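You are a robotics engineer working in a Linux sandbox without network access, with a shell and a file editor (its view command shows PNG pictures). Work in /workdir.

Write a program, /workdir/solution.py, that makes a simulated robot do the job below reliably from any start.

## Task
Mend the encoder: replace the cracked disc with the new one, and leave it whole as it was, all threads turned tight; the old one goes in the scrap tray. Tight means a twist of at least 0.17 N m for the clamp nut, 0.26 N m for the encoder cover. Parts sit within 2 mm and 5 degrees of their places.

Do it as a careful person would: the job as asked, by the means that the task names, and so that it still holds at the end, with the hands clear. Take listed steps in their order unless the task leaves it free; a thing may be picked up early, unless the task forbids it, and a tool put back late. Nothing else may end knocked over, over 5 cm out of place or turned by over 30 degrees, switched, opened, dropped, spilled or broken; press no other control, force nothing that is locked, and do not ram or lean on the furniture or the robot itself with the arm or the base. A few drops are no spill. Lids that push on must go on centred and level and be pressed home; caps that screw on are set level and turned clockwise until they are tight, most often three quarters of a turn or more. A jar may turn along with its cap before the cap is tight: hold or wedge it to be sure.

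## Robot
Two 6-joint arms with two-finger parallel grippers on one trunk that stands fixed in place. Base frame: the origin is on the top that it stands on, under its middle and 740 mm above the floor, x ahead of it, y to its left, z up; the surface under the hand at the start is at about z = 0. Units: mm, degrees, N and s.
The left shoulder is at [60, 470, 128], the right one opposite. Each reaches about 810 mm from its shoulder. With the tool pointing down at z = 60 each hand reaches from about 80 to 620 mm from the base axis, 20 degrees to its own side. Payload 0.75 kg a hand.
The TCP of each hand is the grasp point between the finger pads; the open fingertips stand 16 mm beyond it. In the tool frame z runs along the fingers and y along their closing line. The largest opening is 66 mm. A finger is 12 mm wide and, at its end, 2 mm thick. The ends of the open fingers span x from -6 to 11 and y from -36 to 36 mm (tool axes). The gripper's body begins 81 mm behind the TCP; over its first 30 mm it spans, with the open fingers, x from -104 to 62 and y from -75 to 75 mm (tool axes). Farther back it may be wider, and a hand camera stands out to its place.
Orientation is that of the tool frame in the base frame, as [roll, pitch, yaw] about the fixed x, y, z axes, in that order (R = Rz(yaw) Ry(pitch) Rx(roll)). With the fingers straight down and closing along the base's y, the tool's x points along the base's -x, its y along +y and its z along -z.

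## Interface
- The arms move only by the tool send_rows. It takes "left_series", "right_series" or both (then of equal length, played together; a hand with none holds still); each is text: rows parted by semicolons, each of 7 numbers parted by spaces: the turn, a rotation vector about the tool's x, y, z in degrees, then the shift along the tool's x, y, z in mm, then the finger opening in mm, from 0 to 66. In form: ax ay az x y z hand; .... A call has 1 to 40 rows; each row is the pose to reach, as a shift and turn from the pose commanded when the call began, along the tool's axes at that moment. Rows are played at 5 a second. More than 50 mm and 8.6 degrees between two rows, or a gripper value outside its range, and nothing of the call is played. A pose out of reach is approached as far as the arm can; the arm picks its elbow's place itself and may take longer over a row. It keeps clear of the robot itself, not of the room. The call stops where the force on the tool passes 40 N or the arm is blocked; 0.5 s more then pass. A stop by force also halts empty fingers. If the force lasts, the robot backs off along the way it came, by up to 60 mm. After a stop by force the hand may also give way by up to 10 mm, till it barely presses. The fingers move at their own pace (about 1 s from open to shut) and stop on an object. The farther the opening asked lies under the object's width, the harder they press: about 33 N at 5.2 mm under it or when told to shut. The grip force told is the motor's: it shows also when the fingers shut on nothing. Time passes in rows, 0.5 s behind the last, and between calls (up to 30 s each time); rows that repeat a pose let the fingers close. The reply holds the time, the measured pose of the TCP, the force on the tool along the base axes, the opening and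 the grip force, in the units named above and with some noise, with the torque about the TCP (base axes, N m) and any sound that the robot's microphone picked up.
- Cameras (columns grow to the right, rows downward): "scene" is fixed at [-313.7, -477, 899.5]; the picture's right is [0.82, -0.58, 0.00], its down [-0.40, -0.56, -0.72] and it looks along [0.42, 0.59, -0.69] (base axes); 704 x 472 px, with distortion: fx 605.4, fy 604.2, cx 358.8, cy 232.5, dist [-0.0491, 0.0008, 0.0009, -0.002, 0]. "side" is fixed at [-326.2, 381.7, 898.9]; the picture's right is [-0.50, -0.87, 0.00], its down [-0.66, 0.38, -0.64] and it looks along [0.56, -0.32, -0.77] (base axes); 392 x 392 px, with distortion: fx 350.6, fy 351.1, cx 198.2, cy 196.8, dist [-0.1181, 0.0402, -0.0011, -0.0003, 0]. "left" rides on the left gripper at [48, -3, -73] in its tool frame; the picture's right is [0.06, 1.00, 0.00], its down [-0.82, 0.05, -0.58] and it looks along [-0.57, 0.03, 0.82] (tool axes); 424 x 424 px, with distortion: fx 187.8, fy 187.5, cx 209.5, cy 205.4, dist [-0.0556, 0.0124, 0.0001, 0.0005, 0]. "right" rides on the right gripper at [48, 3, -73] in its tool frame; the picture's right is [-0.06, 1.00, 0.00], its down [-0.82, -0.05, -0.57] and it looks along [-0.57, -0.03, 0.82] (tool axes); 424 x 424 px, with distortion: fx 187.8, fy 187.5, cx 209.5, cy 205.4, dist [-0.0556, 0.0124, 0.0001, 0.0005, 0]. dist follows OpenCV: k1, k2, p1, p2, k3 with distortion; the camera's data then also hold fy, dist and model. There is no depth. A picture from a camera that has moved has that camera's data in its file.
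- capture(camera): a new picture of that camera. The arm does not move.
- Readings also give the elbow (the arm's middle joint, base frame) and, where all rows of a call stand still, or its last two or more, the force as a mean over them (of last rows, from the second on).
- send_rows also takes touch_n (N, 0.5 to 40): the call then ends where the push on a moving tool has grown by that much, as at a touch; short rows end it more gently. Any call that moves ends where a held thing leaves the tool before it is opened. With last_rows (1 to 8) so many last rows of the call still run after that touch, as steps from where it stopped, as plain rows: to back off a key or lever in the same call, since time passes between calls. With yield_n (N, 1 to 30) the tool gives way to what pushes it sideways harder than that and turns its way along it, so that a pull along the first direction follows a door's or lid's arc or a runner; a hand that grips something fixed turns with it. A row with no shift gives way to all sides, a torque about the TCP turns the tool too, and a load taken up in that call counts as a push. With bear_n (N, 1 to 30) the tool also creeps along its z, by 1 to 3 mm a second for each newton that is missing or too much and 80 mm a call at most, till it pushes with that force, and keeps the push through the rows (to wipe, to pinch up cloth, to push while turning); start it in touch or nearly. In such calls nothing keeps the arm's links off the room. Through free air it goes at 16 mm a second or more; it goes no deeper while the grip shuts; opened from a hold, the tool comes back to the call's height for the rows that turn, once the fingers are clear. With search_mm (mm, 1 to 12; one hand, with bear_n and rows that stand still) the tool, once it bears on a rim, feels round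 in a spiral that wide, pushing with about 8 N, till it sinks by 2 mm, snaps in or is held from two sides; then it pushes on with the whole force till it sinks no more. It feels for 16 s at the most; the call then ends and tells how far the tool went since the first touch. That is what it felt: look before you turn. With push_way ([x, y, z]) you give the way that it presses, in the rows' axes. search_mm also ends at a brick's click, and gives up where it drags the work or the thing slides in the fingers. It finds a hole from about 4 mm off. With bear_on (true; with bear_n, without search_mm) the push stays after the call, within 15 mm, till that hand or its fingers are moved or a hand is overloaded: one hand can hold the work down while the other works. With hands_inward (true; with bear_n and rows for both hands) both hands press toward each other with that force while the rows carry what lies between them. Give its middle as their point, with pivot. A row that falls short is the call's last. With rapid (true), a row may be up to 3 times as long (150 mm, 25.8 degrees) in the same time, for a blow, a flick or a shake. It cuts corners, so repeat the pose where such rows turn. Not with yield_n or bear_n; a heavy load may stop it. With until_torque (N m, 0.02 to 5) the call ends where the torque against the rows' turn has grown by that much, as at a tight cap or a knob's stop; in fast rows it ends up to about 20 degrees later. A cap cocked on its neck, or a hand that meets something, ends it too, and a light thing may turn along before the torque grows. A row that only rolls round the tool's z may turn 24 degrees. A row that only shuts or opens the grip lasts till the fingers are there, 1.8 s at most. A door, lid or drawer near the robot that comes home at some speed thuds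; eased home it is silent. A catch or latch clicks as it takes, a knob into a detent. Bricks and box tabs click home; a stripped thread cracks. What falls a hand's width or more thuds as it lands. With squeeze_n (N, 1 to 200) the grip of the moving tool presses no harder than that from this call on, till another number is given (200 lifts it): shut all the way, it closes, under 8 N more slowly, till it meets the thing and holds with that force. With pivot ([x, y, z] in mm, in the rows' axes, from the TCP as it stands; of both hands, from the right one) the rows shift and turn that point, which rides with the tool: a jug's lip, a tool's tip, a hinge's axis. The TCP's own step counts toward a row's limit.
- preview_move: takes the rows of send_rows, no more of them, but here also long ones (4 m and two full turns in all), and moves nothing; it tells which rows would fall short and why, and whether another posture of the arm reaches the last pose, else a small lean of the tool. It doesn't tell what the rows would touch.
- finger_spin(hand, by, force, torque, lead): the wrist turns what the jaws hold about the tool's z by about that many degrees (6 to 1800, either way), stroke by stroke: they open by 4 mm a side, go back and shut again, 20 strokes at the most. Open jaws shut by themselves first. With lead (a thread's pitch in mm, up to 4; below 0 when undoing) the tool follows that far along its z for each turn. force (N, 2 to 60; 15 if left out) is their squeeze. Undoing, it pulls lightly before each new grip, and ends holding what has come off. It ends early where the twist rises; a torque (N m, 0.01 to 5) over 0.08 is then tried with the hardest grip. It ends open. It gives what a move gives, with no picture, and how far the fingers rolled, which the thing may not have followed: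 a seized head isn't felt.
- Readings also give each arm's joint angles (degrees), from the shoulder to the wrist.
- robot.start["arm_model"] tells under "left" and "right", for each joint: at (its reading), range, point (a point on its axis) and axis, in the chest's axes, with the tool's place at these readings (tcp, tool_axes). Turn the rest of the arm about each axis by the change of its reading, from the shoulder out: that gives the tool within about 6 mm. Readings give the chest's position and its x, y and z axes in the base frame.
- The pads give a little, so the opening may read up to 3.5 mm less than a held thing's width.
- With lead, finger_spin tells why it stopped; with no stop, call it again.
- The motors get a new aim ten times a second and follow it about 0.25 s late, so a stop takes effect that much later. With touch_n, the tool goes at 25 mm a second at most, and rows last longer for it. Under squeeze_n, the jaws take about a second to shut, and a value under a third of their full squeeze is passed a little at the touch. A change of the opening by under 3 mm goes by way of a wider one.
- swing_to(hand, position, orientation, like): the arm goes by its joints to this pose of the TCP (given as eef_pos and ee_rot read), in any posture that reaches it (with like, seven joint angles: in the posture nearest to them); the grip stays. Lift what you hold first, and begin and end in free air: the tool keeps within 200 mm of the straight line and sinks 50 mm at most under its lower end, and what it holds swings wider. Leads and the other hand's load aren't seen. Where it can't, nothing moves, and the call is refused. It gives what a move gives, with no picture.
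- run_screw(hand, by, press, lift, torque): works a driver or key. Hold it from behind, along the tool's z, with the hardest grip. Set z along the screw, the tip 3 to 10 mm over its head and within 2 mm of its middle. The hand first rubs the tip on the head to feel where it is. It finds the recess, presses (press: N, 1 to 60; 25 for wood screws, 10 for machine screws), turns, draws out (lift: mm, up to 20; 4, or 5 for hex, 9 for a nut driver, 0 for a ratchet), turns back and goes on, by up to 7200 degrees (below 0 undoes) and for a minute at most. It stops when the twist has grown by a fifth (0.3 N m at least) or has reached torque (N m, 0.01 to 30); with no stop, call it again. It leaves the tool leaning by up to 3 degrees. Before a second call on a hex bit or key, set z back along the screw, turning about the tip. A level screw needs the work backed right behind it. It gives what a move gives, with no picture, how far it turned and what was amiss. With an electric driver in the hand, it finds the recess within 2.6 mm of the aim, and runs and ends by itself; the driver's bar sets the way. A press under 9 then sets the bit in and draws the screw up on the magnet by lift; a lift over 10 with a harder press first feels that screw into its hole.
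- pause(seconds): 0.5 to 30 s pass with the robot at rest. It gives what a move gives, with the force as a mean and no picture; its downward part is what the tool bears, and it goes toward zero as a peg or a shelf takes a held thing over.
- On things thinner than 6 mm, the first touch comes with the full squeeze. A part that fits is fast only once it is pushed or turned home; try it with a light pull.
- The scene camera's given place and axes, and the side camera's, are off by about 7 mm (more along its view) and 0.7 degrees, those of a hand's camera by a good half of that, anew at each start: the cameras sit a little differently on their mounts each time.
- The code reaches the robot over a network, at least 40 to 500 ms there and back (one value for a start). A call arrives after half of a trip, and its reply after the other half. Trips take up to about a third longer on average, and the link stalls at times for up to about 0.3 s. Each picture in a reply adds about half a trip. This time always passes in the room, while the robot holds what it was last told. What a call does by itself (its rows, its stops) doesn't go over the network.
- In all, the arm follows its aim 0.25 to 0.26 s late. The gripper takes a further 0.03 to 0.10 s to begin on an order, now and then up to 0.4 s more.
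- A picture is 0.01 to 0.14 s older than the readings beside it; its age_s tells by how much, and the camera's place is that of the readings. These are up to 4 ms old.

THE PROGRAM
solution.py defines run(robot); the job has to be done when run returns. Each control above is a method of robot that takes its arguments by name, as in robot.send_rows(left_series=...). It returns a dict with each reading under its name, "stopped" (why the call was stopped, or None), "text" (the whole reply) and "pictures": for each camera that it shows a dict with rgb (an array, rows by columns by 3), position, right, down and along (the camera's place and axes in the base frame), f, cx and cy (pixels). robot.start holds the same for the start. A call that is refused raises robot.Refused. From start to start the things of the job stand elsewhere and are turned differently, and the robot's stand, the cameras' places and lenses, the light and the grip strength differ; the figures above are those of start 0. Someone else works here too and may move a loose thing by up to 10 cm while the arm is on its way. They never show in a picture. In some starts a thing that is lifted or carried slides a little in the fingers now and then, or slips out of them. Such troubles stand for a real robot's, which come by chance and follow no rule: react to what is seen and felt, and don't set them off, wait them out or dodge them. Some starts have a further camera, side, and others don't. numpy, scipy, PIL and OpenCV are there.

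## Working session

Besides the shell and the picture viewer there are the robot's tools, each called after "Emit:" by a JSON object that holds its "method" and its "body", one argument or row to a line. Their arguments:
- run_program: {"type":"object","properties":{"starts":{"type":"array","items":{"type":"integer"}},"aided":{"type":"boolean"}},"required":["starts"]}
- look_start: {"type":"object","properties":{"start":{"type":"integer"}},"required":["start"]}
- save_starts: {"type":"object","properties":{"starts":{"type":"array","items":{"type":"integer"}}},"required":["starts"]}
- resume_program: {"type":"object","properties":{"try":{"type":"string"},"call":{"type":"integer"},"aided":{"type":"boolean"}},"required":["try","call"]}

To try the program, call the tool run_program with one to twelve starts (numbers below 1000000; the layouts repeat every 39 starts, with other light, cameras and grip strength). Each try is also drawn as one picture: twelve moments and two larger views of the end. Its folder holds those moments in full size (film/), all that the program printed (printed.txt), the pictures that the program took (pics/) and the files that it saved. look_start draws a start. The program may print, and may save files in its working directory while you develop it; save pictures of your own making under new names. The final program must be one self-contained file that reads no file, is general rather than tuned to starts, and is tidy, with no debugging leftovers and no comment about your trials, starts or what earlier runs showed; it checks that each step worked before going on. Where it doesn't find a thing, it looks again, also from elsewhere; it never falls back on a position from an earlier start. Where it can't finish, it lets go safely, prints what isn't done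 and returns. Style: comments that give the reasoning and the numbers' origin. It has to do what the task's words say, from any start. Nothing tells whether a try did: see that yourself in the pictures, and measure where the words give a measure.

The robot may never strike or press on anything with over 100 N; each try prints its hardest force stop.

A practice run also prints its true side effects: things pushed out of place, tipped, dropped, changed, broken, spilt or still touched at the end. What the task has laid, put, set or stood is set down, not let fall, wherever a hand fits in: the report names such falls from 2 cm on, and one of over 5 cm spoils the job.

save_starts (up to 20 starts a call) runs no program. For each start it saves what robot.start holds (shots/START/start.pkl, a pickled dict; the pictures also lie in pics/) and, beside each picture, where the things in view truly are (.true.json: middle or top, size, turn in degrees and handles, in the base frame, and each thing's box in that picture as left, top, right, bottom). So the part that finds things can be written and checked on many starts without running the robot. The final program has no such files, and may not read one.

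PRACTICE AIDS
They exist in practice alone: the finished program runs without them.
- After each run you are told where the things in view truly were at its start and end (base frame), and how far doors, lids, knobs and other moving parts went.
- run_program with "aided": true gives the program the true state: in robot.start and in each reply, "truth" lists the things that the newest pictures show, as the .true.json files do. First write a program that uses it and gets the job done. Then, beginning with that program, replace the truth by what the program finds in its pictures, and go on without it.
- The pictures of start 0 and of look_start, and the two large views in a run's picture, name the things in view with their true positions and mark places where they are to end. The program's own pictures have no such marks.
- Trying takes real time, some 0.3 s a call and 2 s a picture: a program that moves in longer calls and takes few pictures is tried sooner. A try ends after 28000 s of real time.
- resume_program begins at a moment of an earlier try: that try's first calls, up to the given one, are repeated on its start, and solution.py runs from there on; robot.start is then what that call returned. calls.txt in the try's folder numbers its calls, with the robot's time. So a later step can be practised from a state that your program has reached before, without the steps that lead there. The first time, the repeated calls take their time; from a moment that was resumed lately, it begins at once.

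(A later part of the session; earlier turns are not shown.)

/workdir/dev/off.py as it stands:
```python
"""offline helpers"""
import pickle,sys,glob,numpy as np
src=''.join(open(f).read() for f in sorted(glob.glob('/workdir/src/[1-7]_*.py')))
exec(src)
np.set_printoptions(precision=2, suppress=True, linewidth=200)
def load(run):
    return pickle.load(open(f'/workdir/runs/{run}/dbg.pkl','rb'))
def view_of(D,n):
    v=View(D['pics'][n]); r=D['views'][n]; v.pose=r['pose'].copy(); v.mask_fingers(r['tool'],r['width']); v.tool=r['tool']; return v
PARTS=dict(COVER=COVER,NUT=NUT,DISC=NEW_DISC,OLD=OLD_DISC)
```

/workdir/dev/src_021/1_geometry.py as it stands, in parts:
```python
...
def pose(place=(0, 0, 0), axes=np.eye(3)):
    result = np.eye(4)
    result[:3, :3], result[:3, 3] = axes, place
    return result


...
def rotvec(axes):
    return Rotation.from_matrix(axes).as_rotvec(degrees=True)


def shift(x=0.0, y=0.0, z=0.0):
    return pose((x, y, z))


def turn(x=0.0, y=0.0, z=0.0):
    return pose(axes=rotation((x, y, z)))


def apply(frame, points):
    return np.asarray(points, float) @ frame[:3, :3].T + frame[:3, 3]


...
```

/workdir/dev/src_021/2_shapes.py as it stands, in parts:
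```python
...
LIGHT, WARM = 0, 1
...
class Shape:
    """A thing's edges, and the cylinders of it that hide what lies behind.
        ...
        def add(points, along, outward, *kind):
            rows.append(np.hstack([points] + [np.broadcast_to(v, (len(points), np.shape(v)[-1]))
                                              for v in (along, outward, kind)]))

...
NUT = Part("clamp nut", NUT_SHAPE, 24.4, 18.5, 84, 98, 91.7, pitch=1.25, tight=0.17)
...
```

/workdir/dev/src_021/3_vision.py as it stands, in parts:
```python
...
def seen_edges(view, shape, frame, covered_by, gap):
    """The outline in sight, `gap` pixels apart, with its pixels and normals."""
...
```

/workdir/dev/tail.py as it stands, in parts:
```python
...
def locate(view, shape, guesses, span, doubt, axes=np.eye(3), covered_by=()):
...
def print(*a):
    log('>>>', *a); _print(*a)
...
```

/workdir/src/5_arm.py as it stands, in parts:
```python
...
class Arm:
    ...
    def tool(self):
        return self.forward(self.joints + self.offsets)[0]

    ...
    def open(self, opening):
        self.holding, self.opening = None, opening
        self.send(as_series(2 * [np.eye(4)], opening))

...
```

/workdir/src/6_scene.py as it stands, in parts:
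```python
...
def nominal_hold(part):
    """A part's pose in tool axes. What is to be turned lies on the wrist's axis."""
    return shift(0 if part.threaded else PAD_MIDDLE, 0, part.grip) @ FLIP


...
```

View /tmp/m.png

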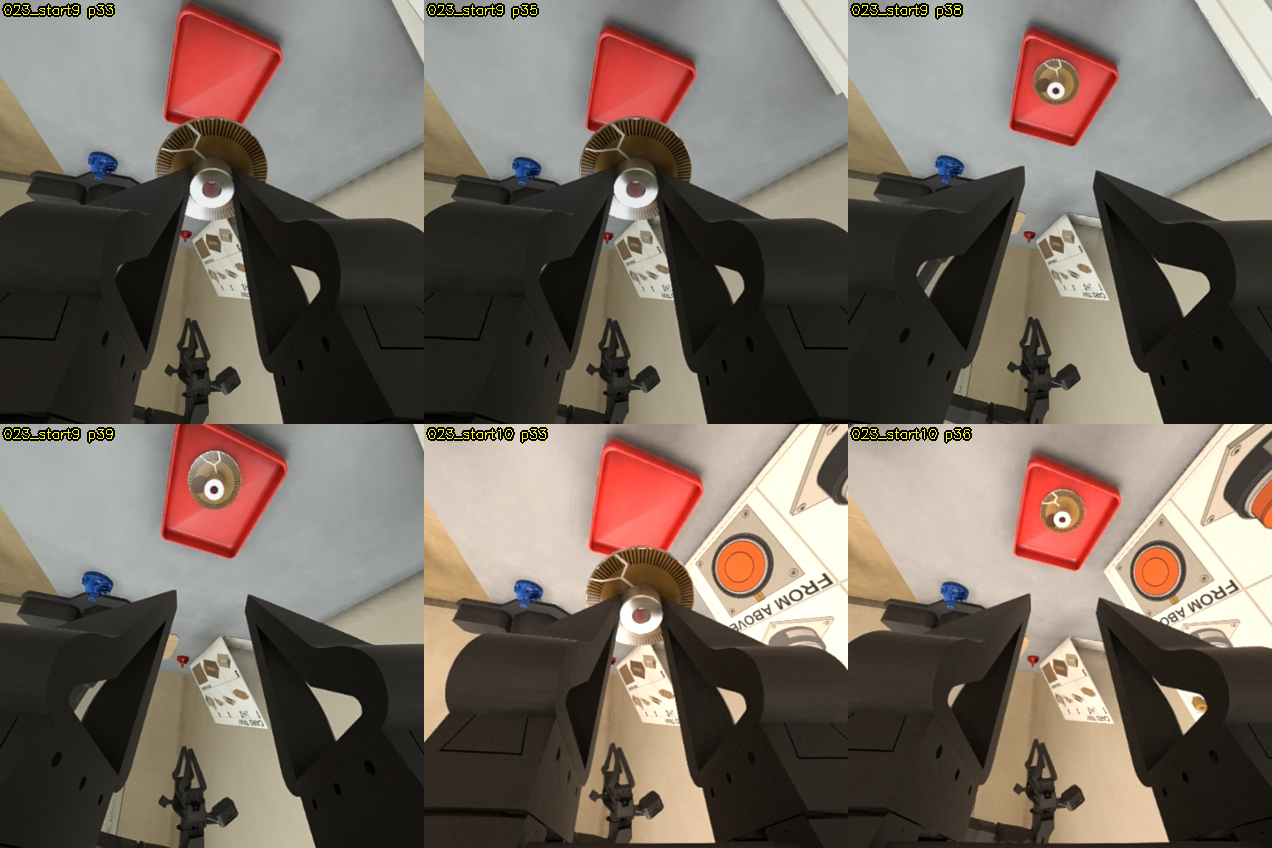

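```bash
cd /workdir && python - <<'E'
import pickle,json
for k in range(39):
    s=pickle.load(open(f'/workdir/shots/{k}/start.pkl','rb'))
    if s['right_eef_pos'][1]>-400:
        t=json.load(open(f'/workdir/shots/{k}/pics/000_scene.true.json')); t=t['things'] if isinstance(t,dict) else t
        print(k,s['right_eef_pos'],[(x['centre'],x['yaw']) for x in t if x['name']=='leaflet'])
E
grep -n "fit_lying NUT" runs/023_start4/log.txt | awk '$3=="p51"||$3=="p52"||$3=="p53"' | cut -c1-110; python dev/show.py 023_start4 51 52 54 55 -z 1.1 -c 4 -n
```

```text
3 [287.6, -16.2, 249.3] [([445.0, 139.0, 133.0], -85.0)]
31 [346.2, -62.2, 249.2] [([416.0, 21.0, 133.0], -96.0)]
33 [285.3, -35.3, 249.1] [([456.0, 186.0, 133.0], -93.0)]
428:   fit p51 fit_lying NUT m=0.35 at [292.52 126.74  -2.8 ] d [-1.48 -1.26  0.08] rot [ 0.04 -0.01  0.  ] ti
429:   fit p51 fit_lying NUT m=0.31 at [230.09 139.44  -2.82] d [-3.91  1.44  0.07] rot [-0.02  0.03 -0.  ] ti
430:   fit p51 fit_lying NUT m=0.24 at [176.59 -35.25  -3.32] d [ 0.59  0.75 -0.43] rot [-0.  0. -0.] tilt 0.0
433:   fit p52 fit_lying NUT m=0.27 at [293.25 126.77  -2.89] d [-0.75 -1.23 -0.01] rot [ 0.02 -0.03 -0.  ] ti
434:   fit p52 fit_lying NUT m=0.24 at [231.47 138.08  -2.86] d [-4.53 -1.92  0.03] rot [-0.01  0.02 -0.  ] ti
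435:   fit p52 fit_lying NUT m=0.27 at [265.85 -33.77  -3.33] d [-4.15  2.23 -0.45] rot [-0.01  0.02 -0.  ] ti
438:   fit p53 fit_lying NUT m=0.36 at [289.78 142.91  -2.97] d [-0.22  0.91 -0.08] rot [0. 0. 0.] tilt 0.0
439:   fit p53 fit_lying NUT m=0.17 at [  4.11 174.64  -3.47] d [ 2.11  4.64 -0.58] rot [ 0.    0.02 -0.  ] ti
440:   fit p53 fit_lying NUT m=0.23 at [ 56.02 137.73  -3.36] d [ 6.02  1.73 -0.47] rot [-0.01  0.03  0.  ] ti
```

View /tmp/m.png

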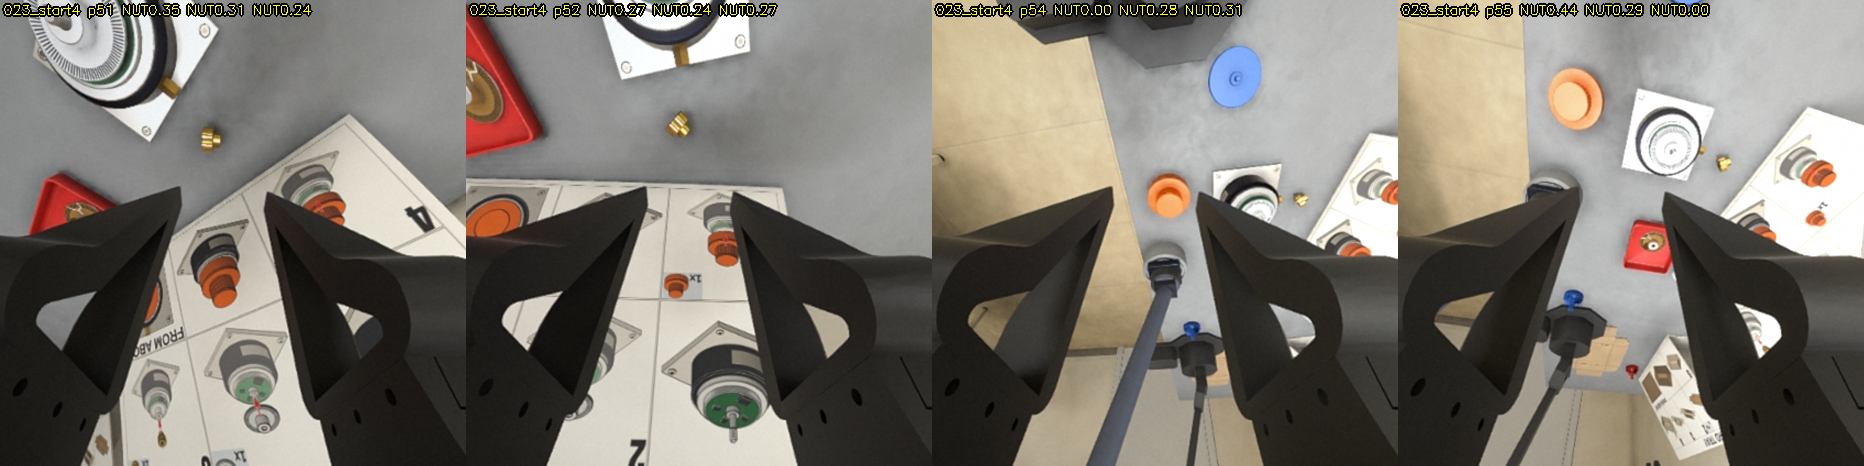

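```bash
cd /workdir && cat > /tmp/t2.py <<'E'
exec(open('/workdir/dev/off.py').read())
D=load('023_start4'); ims=[]
def shp(rc,zc): return Shape(solids=((rc,0,zc),(12.2,zc,19)), rings=((12.2,19,WARM,1),(12.2,zc,WARM,1),(4.6,19,LIGHT,-1),(rc,0,WARM,1),(4.6,0,LIGHT,-1)), walls=((12.2,zc,19,WARM,1),(rc,0,zc,WARM,1)))
for n in (51,52,53):
    v=view_of(D,n); best=None
    for rc in (6.5,7,7.5,8,9):
        S=shp(rc,9.3); res=[]
        for a in range(0,360,30):
            g=shift(292,128,-3+12.2)@turn(z=a)@turn(y=90)@shift(z=-11)
            fr,m=locate(v,S,[g],(6,6,4),(10,10,3,5,5,12))
            res.append((m,a,fr))
        res.sort(key=lambda r:-r[0]); print(n,rc,[(round(m,2),a) for m,a,_ in res[:5]],apply(res[0][2],(0,0,9.5)),res[0][2][:3,2])
        if rc==7.5: best=(S,res[0][2])
    e,px,_=seen_edges(v,*best,(),2); c=px.mean(0).astype(int); z=9;h=24
    im=cv2.resize(np.asarray(D['pics'][n]['rgb'])[c[1]-h:c[1]+h,c[0]-h:c[0]+h].astype(np.uint8),None,fx=z,fy=z,interpolation=cv2.INTER_CUBIC)
    for p in px: cv2.circle(im,tuple(np.int32((p-c+h+.5)*z).tolist()),2,(0,255,0),-1)
    ims.append(im)
cv2.imwrite('/tmp/m.png',np.hstack(ims)[...,::-1])
E
python /tmp/t2.py
```

```text
51 6.5 [(0.57, 210), (0.47, 120), (0.45, 30), (0.41, 300), (0.37, 330)] [293.55 129.18   7.94] [-0.82 -0.57 -0.01]
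51 7 [(0.6, 210), (0.47, 30), (0.46, 120), (0.4, 300), (0.37, 240)] [293.54 129.25   7.6 ] [-0.8  -0.6  -0.01]
51 7.5 [(0.53, 210), (0.49, 240), (0.47, 30), (0.44, 300), (0.38, 120)] [293.6  128.96   8.  ] [-0.84 -0.55 -0.01]
51 8 [(0.49, 210), (0.47, 30), (0.43, 240), (0.42, 300), (0.34, 120)] [293.54 129.09   8.1 ] [-0.83 -0.56 -0.01]
51 9 [(0.46, 210), (0.45, 30), (0.42, 120), (0.37, 300), (0.35, 240)] [293.55 129.1    8.15] [-0.83 -0.55 -0.01]
52 6.5 [(0.61, 210), (0.39, 120), (0.36, 90), (0.33, 150), (0.32, 300)] [293.95 129.06   8.42] [-0.82 -0.57  0.03]
52 7 [(0.59, 210), (0.41, 120), (0.35, 300), (0.34, 90), (0.34, 330)] [293.96 129.05   8.27] [-0.82 -0.57  0.03]
52 7.5 [(0.53, 210), (0.37, 120), (0.36, 30), (0.33, 90), (0.32, 330)] [294.01 129.     8.5 ] [-0.82 -0.56  0.03]
52 8 [(0.5, 210), (0.4, 240), (0.32, 90), (0.32, 120), (0.3, 330)] [293.99 129.03   8.62] [-0.82 -0.57  0.03]
52 9 [(0.47, 210), (0.39, 120), (0.38, 240), (0.34, 90), (0.31, 180)] [293.98 129.05   8.7 ] [-0.82 -0.57  0.03]
53 6.5 [(0.55, 330), (0.5, 300), (0.46, 120), (0.45, 210), (0.43, 90)] [293.06 128.65   9.33] [ 0.83 -0.56  0.04]
53 7 [(0.52, 90), (0.52, 330), (0.46, 120), (0.45, 210), (0.44, 300)] [294.52 126.55   9.26] [-0.1   1.   -0.01]
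53 7.5 [(0.53, 330), (0.52, 90), (0.48, 210), (0.44, 120), (0.44, 270)] [292.78 129.02   9.19] [ 0.81 -0.59  0.02]
53 8 [(0.54, 90), (0.46, 120), (0.46, 210), (0.45, 330), (0.42, 270)] [294.16 127.42   9.12] [-0.14  0.99 -0.  ]
53 9 [(0.54, 90), (0.52, 120), (0.48, 210), (0.43, 270), (0.43, 300)] [293.85 127.72   9.08] [-0.13  0.99  0.  ]
```

View /tmp/m.png

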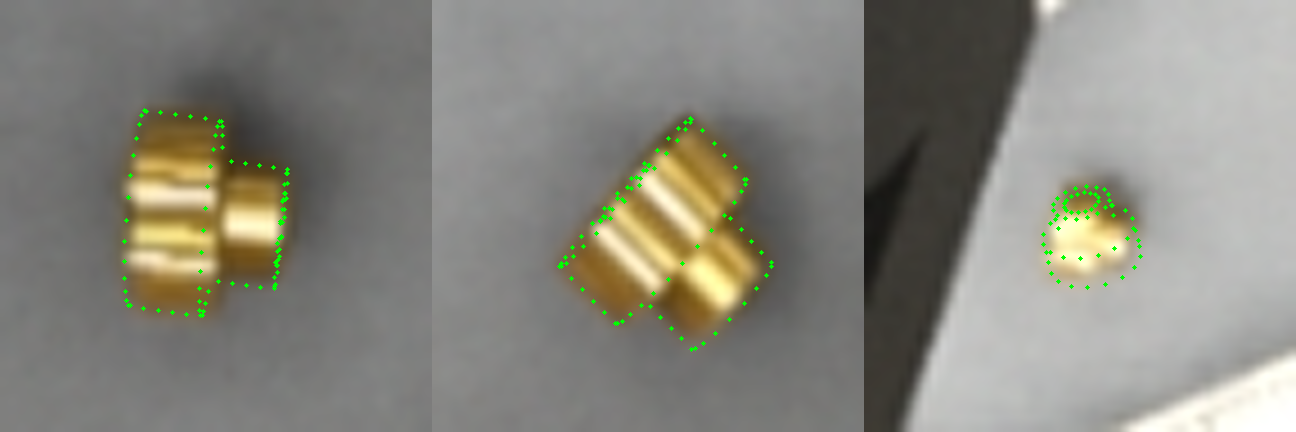

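```bash
cd /workdir && for s in 7 8; do sed -n '/=== put_on clamp/,/=== screw_home/p' runs/023_start$s/log.txt | grep -E "in hand|truth clamp" | cut -c1-140 | head -12; done; python dev/show.py 023_start7 51 54 023_start8 51 54 -z 5 -b 80 -c 4 -f NUT
```

```text
   truth clamp nut [205.0, 310.0, 164.0] tilt 1 yaw -179.0
   truth clamp nut [177.0, 190.0, 162.0] tilt 1 yaw 162.0
   truth clamp nut [176.0, 189.0, 152.0] tilt 0 yaw 161.0
      in hand p50 clamp nut True [-0.04 -0.04 20.  ] [-0.11  0.23  0.  ] 0.68 0.71 0.72 0.59 0.83 0.84 0.53 0.27 0.17
   truth clamp nut [173.0, 187.0, 120.0] tilt 1 yaw 160.0
      in hand p51 clamp nut True [ 1.85 -0.07 18.57] [0.1  4.76 0.  ] 0.64 0.69 0.23 0.58 0.74 0.87 0.61 0.31 0.20
   truth clamp nut [173.0, 189.0, 119.0] tilt 5 yaw 160.0
   truth clamp nut [174.0, 189.0, 121.0] tilt 5 yaw 161.0
      in hand p52 clamp nut True [ 0.28  0.03 19.62] [-0.11  0.29  0.  ] 0.62 0.69 0.69 0.55 0.73 0.80 0.55 0.33 0.24
   truth clamp nut [175.0, 188.0, 114.0] tilt 0 yaw 161.0
   truth clamp nut [175.0, 188.0, 112.0] tilt 0 yaw 161.0
      in hand p53 clamp nut True [ 1.7  -0.03 18.77] [0.15 4.81 0.  ] 0.64 0.70 0.21 0.55 0.70 0.83 0.54 0.30 0.22
   truth clamp nut [124.0, 271.0, 163.0] tilt 2 yaw -151.0
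   truth clamp nut [124.0, 137.0, 161.0] tilt 1 yaw -157.0
   truth clamp nut [124.0, 137.0, 154.0] tilt 2 yaw -159.0
      in hand p51 clamp nut True [ 0.74 -0.02 17.11] [0.05 6.4  0.  ] 0.58 0.71 0.50 0.60 0.65 0.75 0.66 0.30 0.12
   truth clamp nut [126.0, 142.0, 150.0] tilt 6 yaw -159.0
      in hand p52 clamp nut True [ 0.32 -0.04 17.38] [ 0.09  4.78 -0.  ] 0.62 0.71 0.73 0.59 0.70 0.81 0.69 0.29 0.25
   truth clamp nut [124.0, 141.0, 120.0] tilt 4 yaw -158.0
      in hand p53 clamp nut True [ 0.82 -0.03 17.04] [0.04 6.53 0.  ] 0.62 0.71 0.50 0.62 0.68 0.78 0.60 0.30 0.25
   truth clamp nut [123.0, 141.0, 109.0] tilt 6 yaw -158.0
   truth clamp nut [124.0, 140.0, 111.0] tilt 6 yaw -158.0
   truth clamp nut [126.0, 140.0, 111.0] tilt 6 yaw -158.0
      in hand p54 clamp nut True [ 0.68 -0.04 17.17] [ 0.03  6.24 -0.  ] 0.64 0.70 0.55 0.60 0.70 0.86 0.70 0.29 0.26
```

View /tmp/m.png

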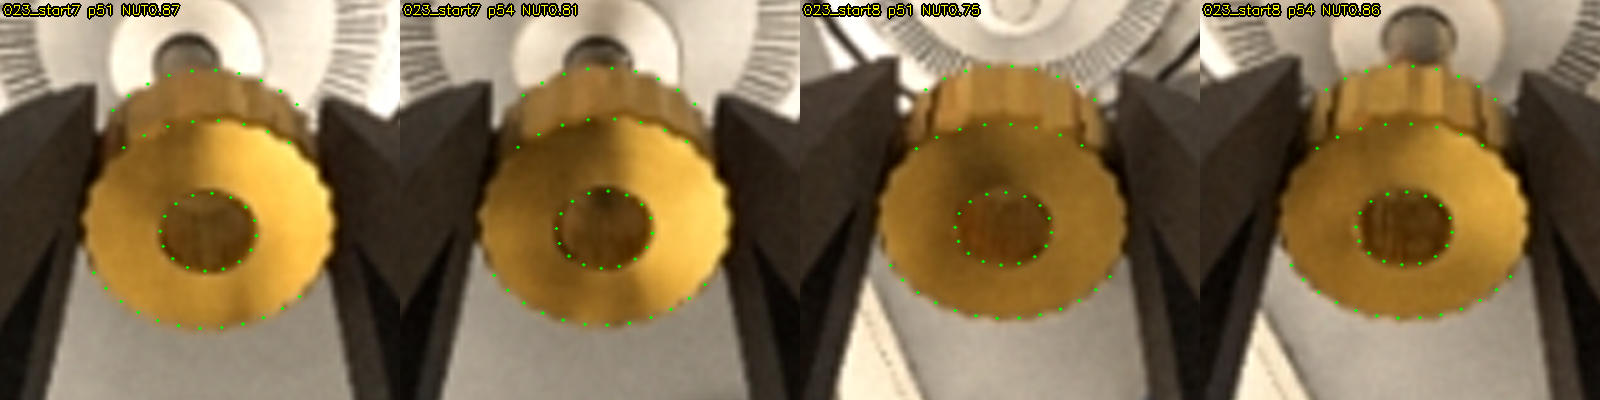

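```bash
cd /workdir && cat > /tmp/t3.py <<'E'
exec(open('/workdir/dev/off.py').read())
items=[]
for run in sorted(glob.glob('/workdir/runs/02[013]_start*')):
    run=run.split('/')[-1]
    try: D=load(run)
    except: continue
    seen=set()
    for f in D['fits']:
        if f['name']=='NUT' and f['match']>.6 and f['pic'] in D['views'] and f['pic'] not in seen and f['pic']%2==0:
            seen.add(f['pic']); v=view_of(D,f['pic'])
            if f['who']=='see_held': items.append(('held',v,v.tool@nominal_hold(NUT),v.tool[:3,:3]))
            else: items.append(('tab' if f['who']=='fit_lying' else 'enc',v,pose(f['frame'][:3,3]),np.eye(3)))
print({k:sum(i[0]==k for i in items) for k in ('held','tab','enc')})
def shp(R,zc,rb,rc=7,collar=False): return Shape(solids=((rc,0,zc),(R,zc,19)), rings=((R,19,WARM,1),(R,zc,WARM,1),(rb,19,LIGHT,-1))+(((rc,0,WARM,1),(rb,0,LIGHT,-1)) if collar else ()), walls=((R,zc,19,WARM,1),)+(((rc,0,zc,WARM,1),) if collar else ()))
for a in [(12.2,9.3,4.6),(12.2,8.6,4.6),(12.2,8,4.6),(12.2,7.5,4.6),(12.4,8,4.6),(12.0,8,4.6),(12.2,8,4.3),(12.2,8,4.9),(12.2,8,4.6,7,True)]:
    S=shp(*a); r={}
    for k,v,g,ax in items:
        fr,m=locate(v,S,[g],(5,2,8),(3,1,3,1,3,.01),ax)
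        r.setdefault(k,[]).append((m,(rotvec(fr[:3,:3]@g[:3,:3].T)@v.tool[:3,:3])[1],*((fr[:3,3]-g[:3,3])@v.tool[:3,:3])[[0,2]]))
    print(a,{k:np.round(np.mean(x,0),2).tolist() for k,x in r.items()})
E
python /tmp/t3.py
```

```text
{'held': 26, 'tab': 9, 'enc': 90}
(12.2, 9.3, 4.6) {'enc': [0.75, 0.14, -0.6, 0.8], 'held': [0.86, 0.7, 0.05, 0.38], 'tab': [0.84, -0.5, -0.06, 0.06]}
(12.2, 8.6, 4.6) {'enc': [0.8, 0.51, -0.68, 0.96], 'held': [0.86, 0.13, -0.59, 1.0], 'tab': [0.85, -0.65, -0.3, 0.31]}
(12.2, 8, 4.6) {'enc': [0.81, 0.56, -0.9, 1.22], 'held': [0.83, -0.21, -1.01, 1.42], 'tab': [0.84, -0.48, -0.45, 0.51]}
(12.2, 7.5, 4.6) {'enc': [0.81, 0.34, -1.17, 1.47], 'held': [0.82, -0.47, -1.27, 1.66], 'tab': [0.82, -0.23, -0.48, 0.58]}
(12.4, 8, 4.6) {'enc': [0.8, 0.57, -1.46, 2.2], 'held': [0.83, -0.06, -1.53, 2.33], 'tab': [0.84, -0.41, -0.74, 1.32]}
(12.0, 8, 4.6) {'enc': [0.81, 0.53, -0.32, 0.19], 'held': [0.86, -0.42, -0.48, 0.47], 'tab': [0.81, -0.24, -0.05, -0.41]}
(12.2, 8, 4.3) {'enc': [0.79, -0.14, -0.98, 1.15], 'held': [0.77, -0.57, -1.09, 1.44], 'tab': [0.87, -0.67, -0.45, 0.46]}
(12.2, 8, 4.9) {'enc': [0.76, 0.59, -0.89, 1.22], 'held': [0.83, -0.2, -1.07, 1.52], 'tab': [0.76, -0.72, -0.47, 0.44]}
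(12.2, 8, 4.6, 7, True) {'enc': [0.81, 0.56, -0.9, 1.21], 'held': [0.83, -0.21, -1.01, 1.42], 'tab': [0.84, -0.48, -0.45, 0.51]}
```

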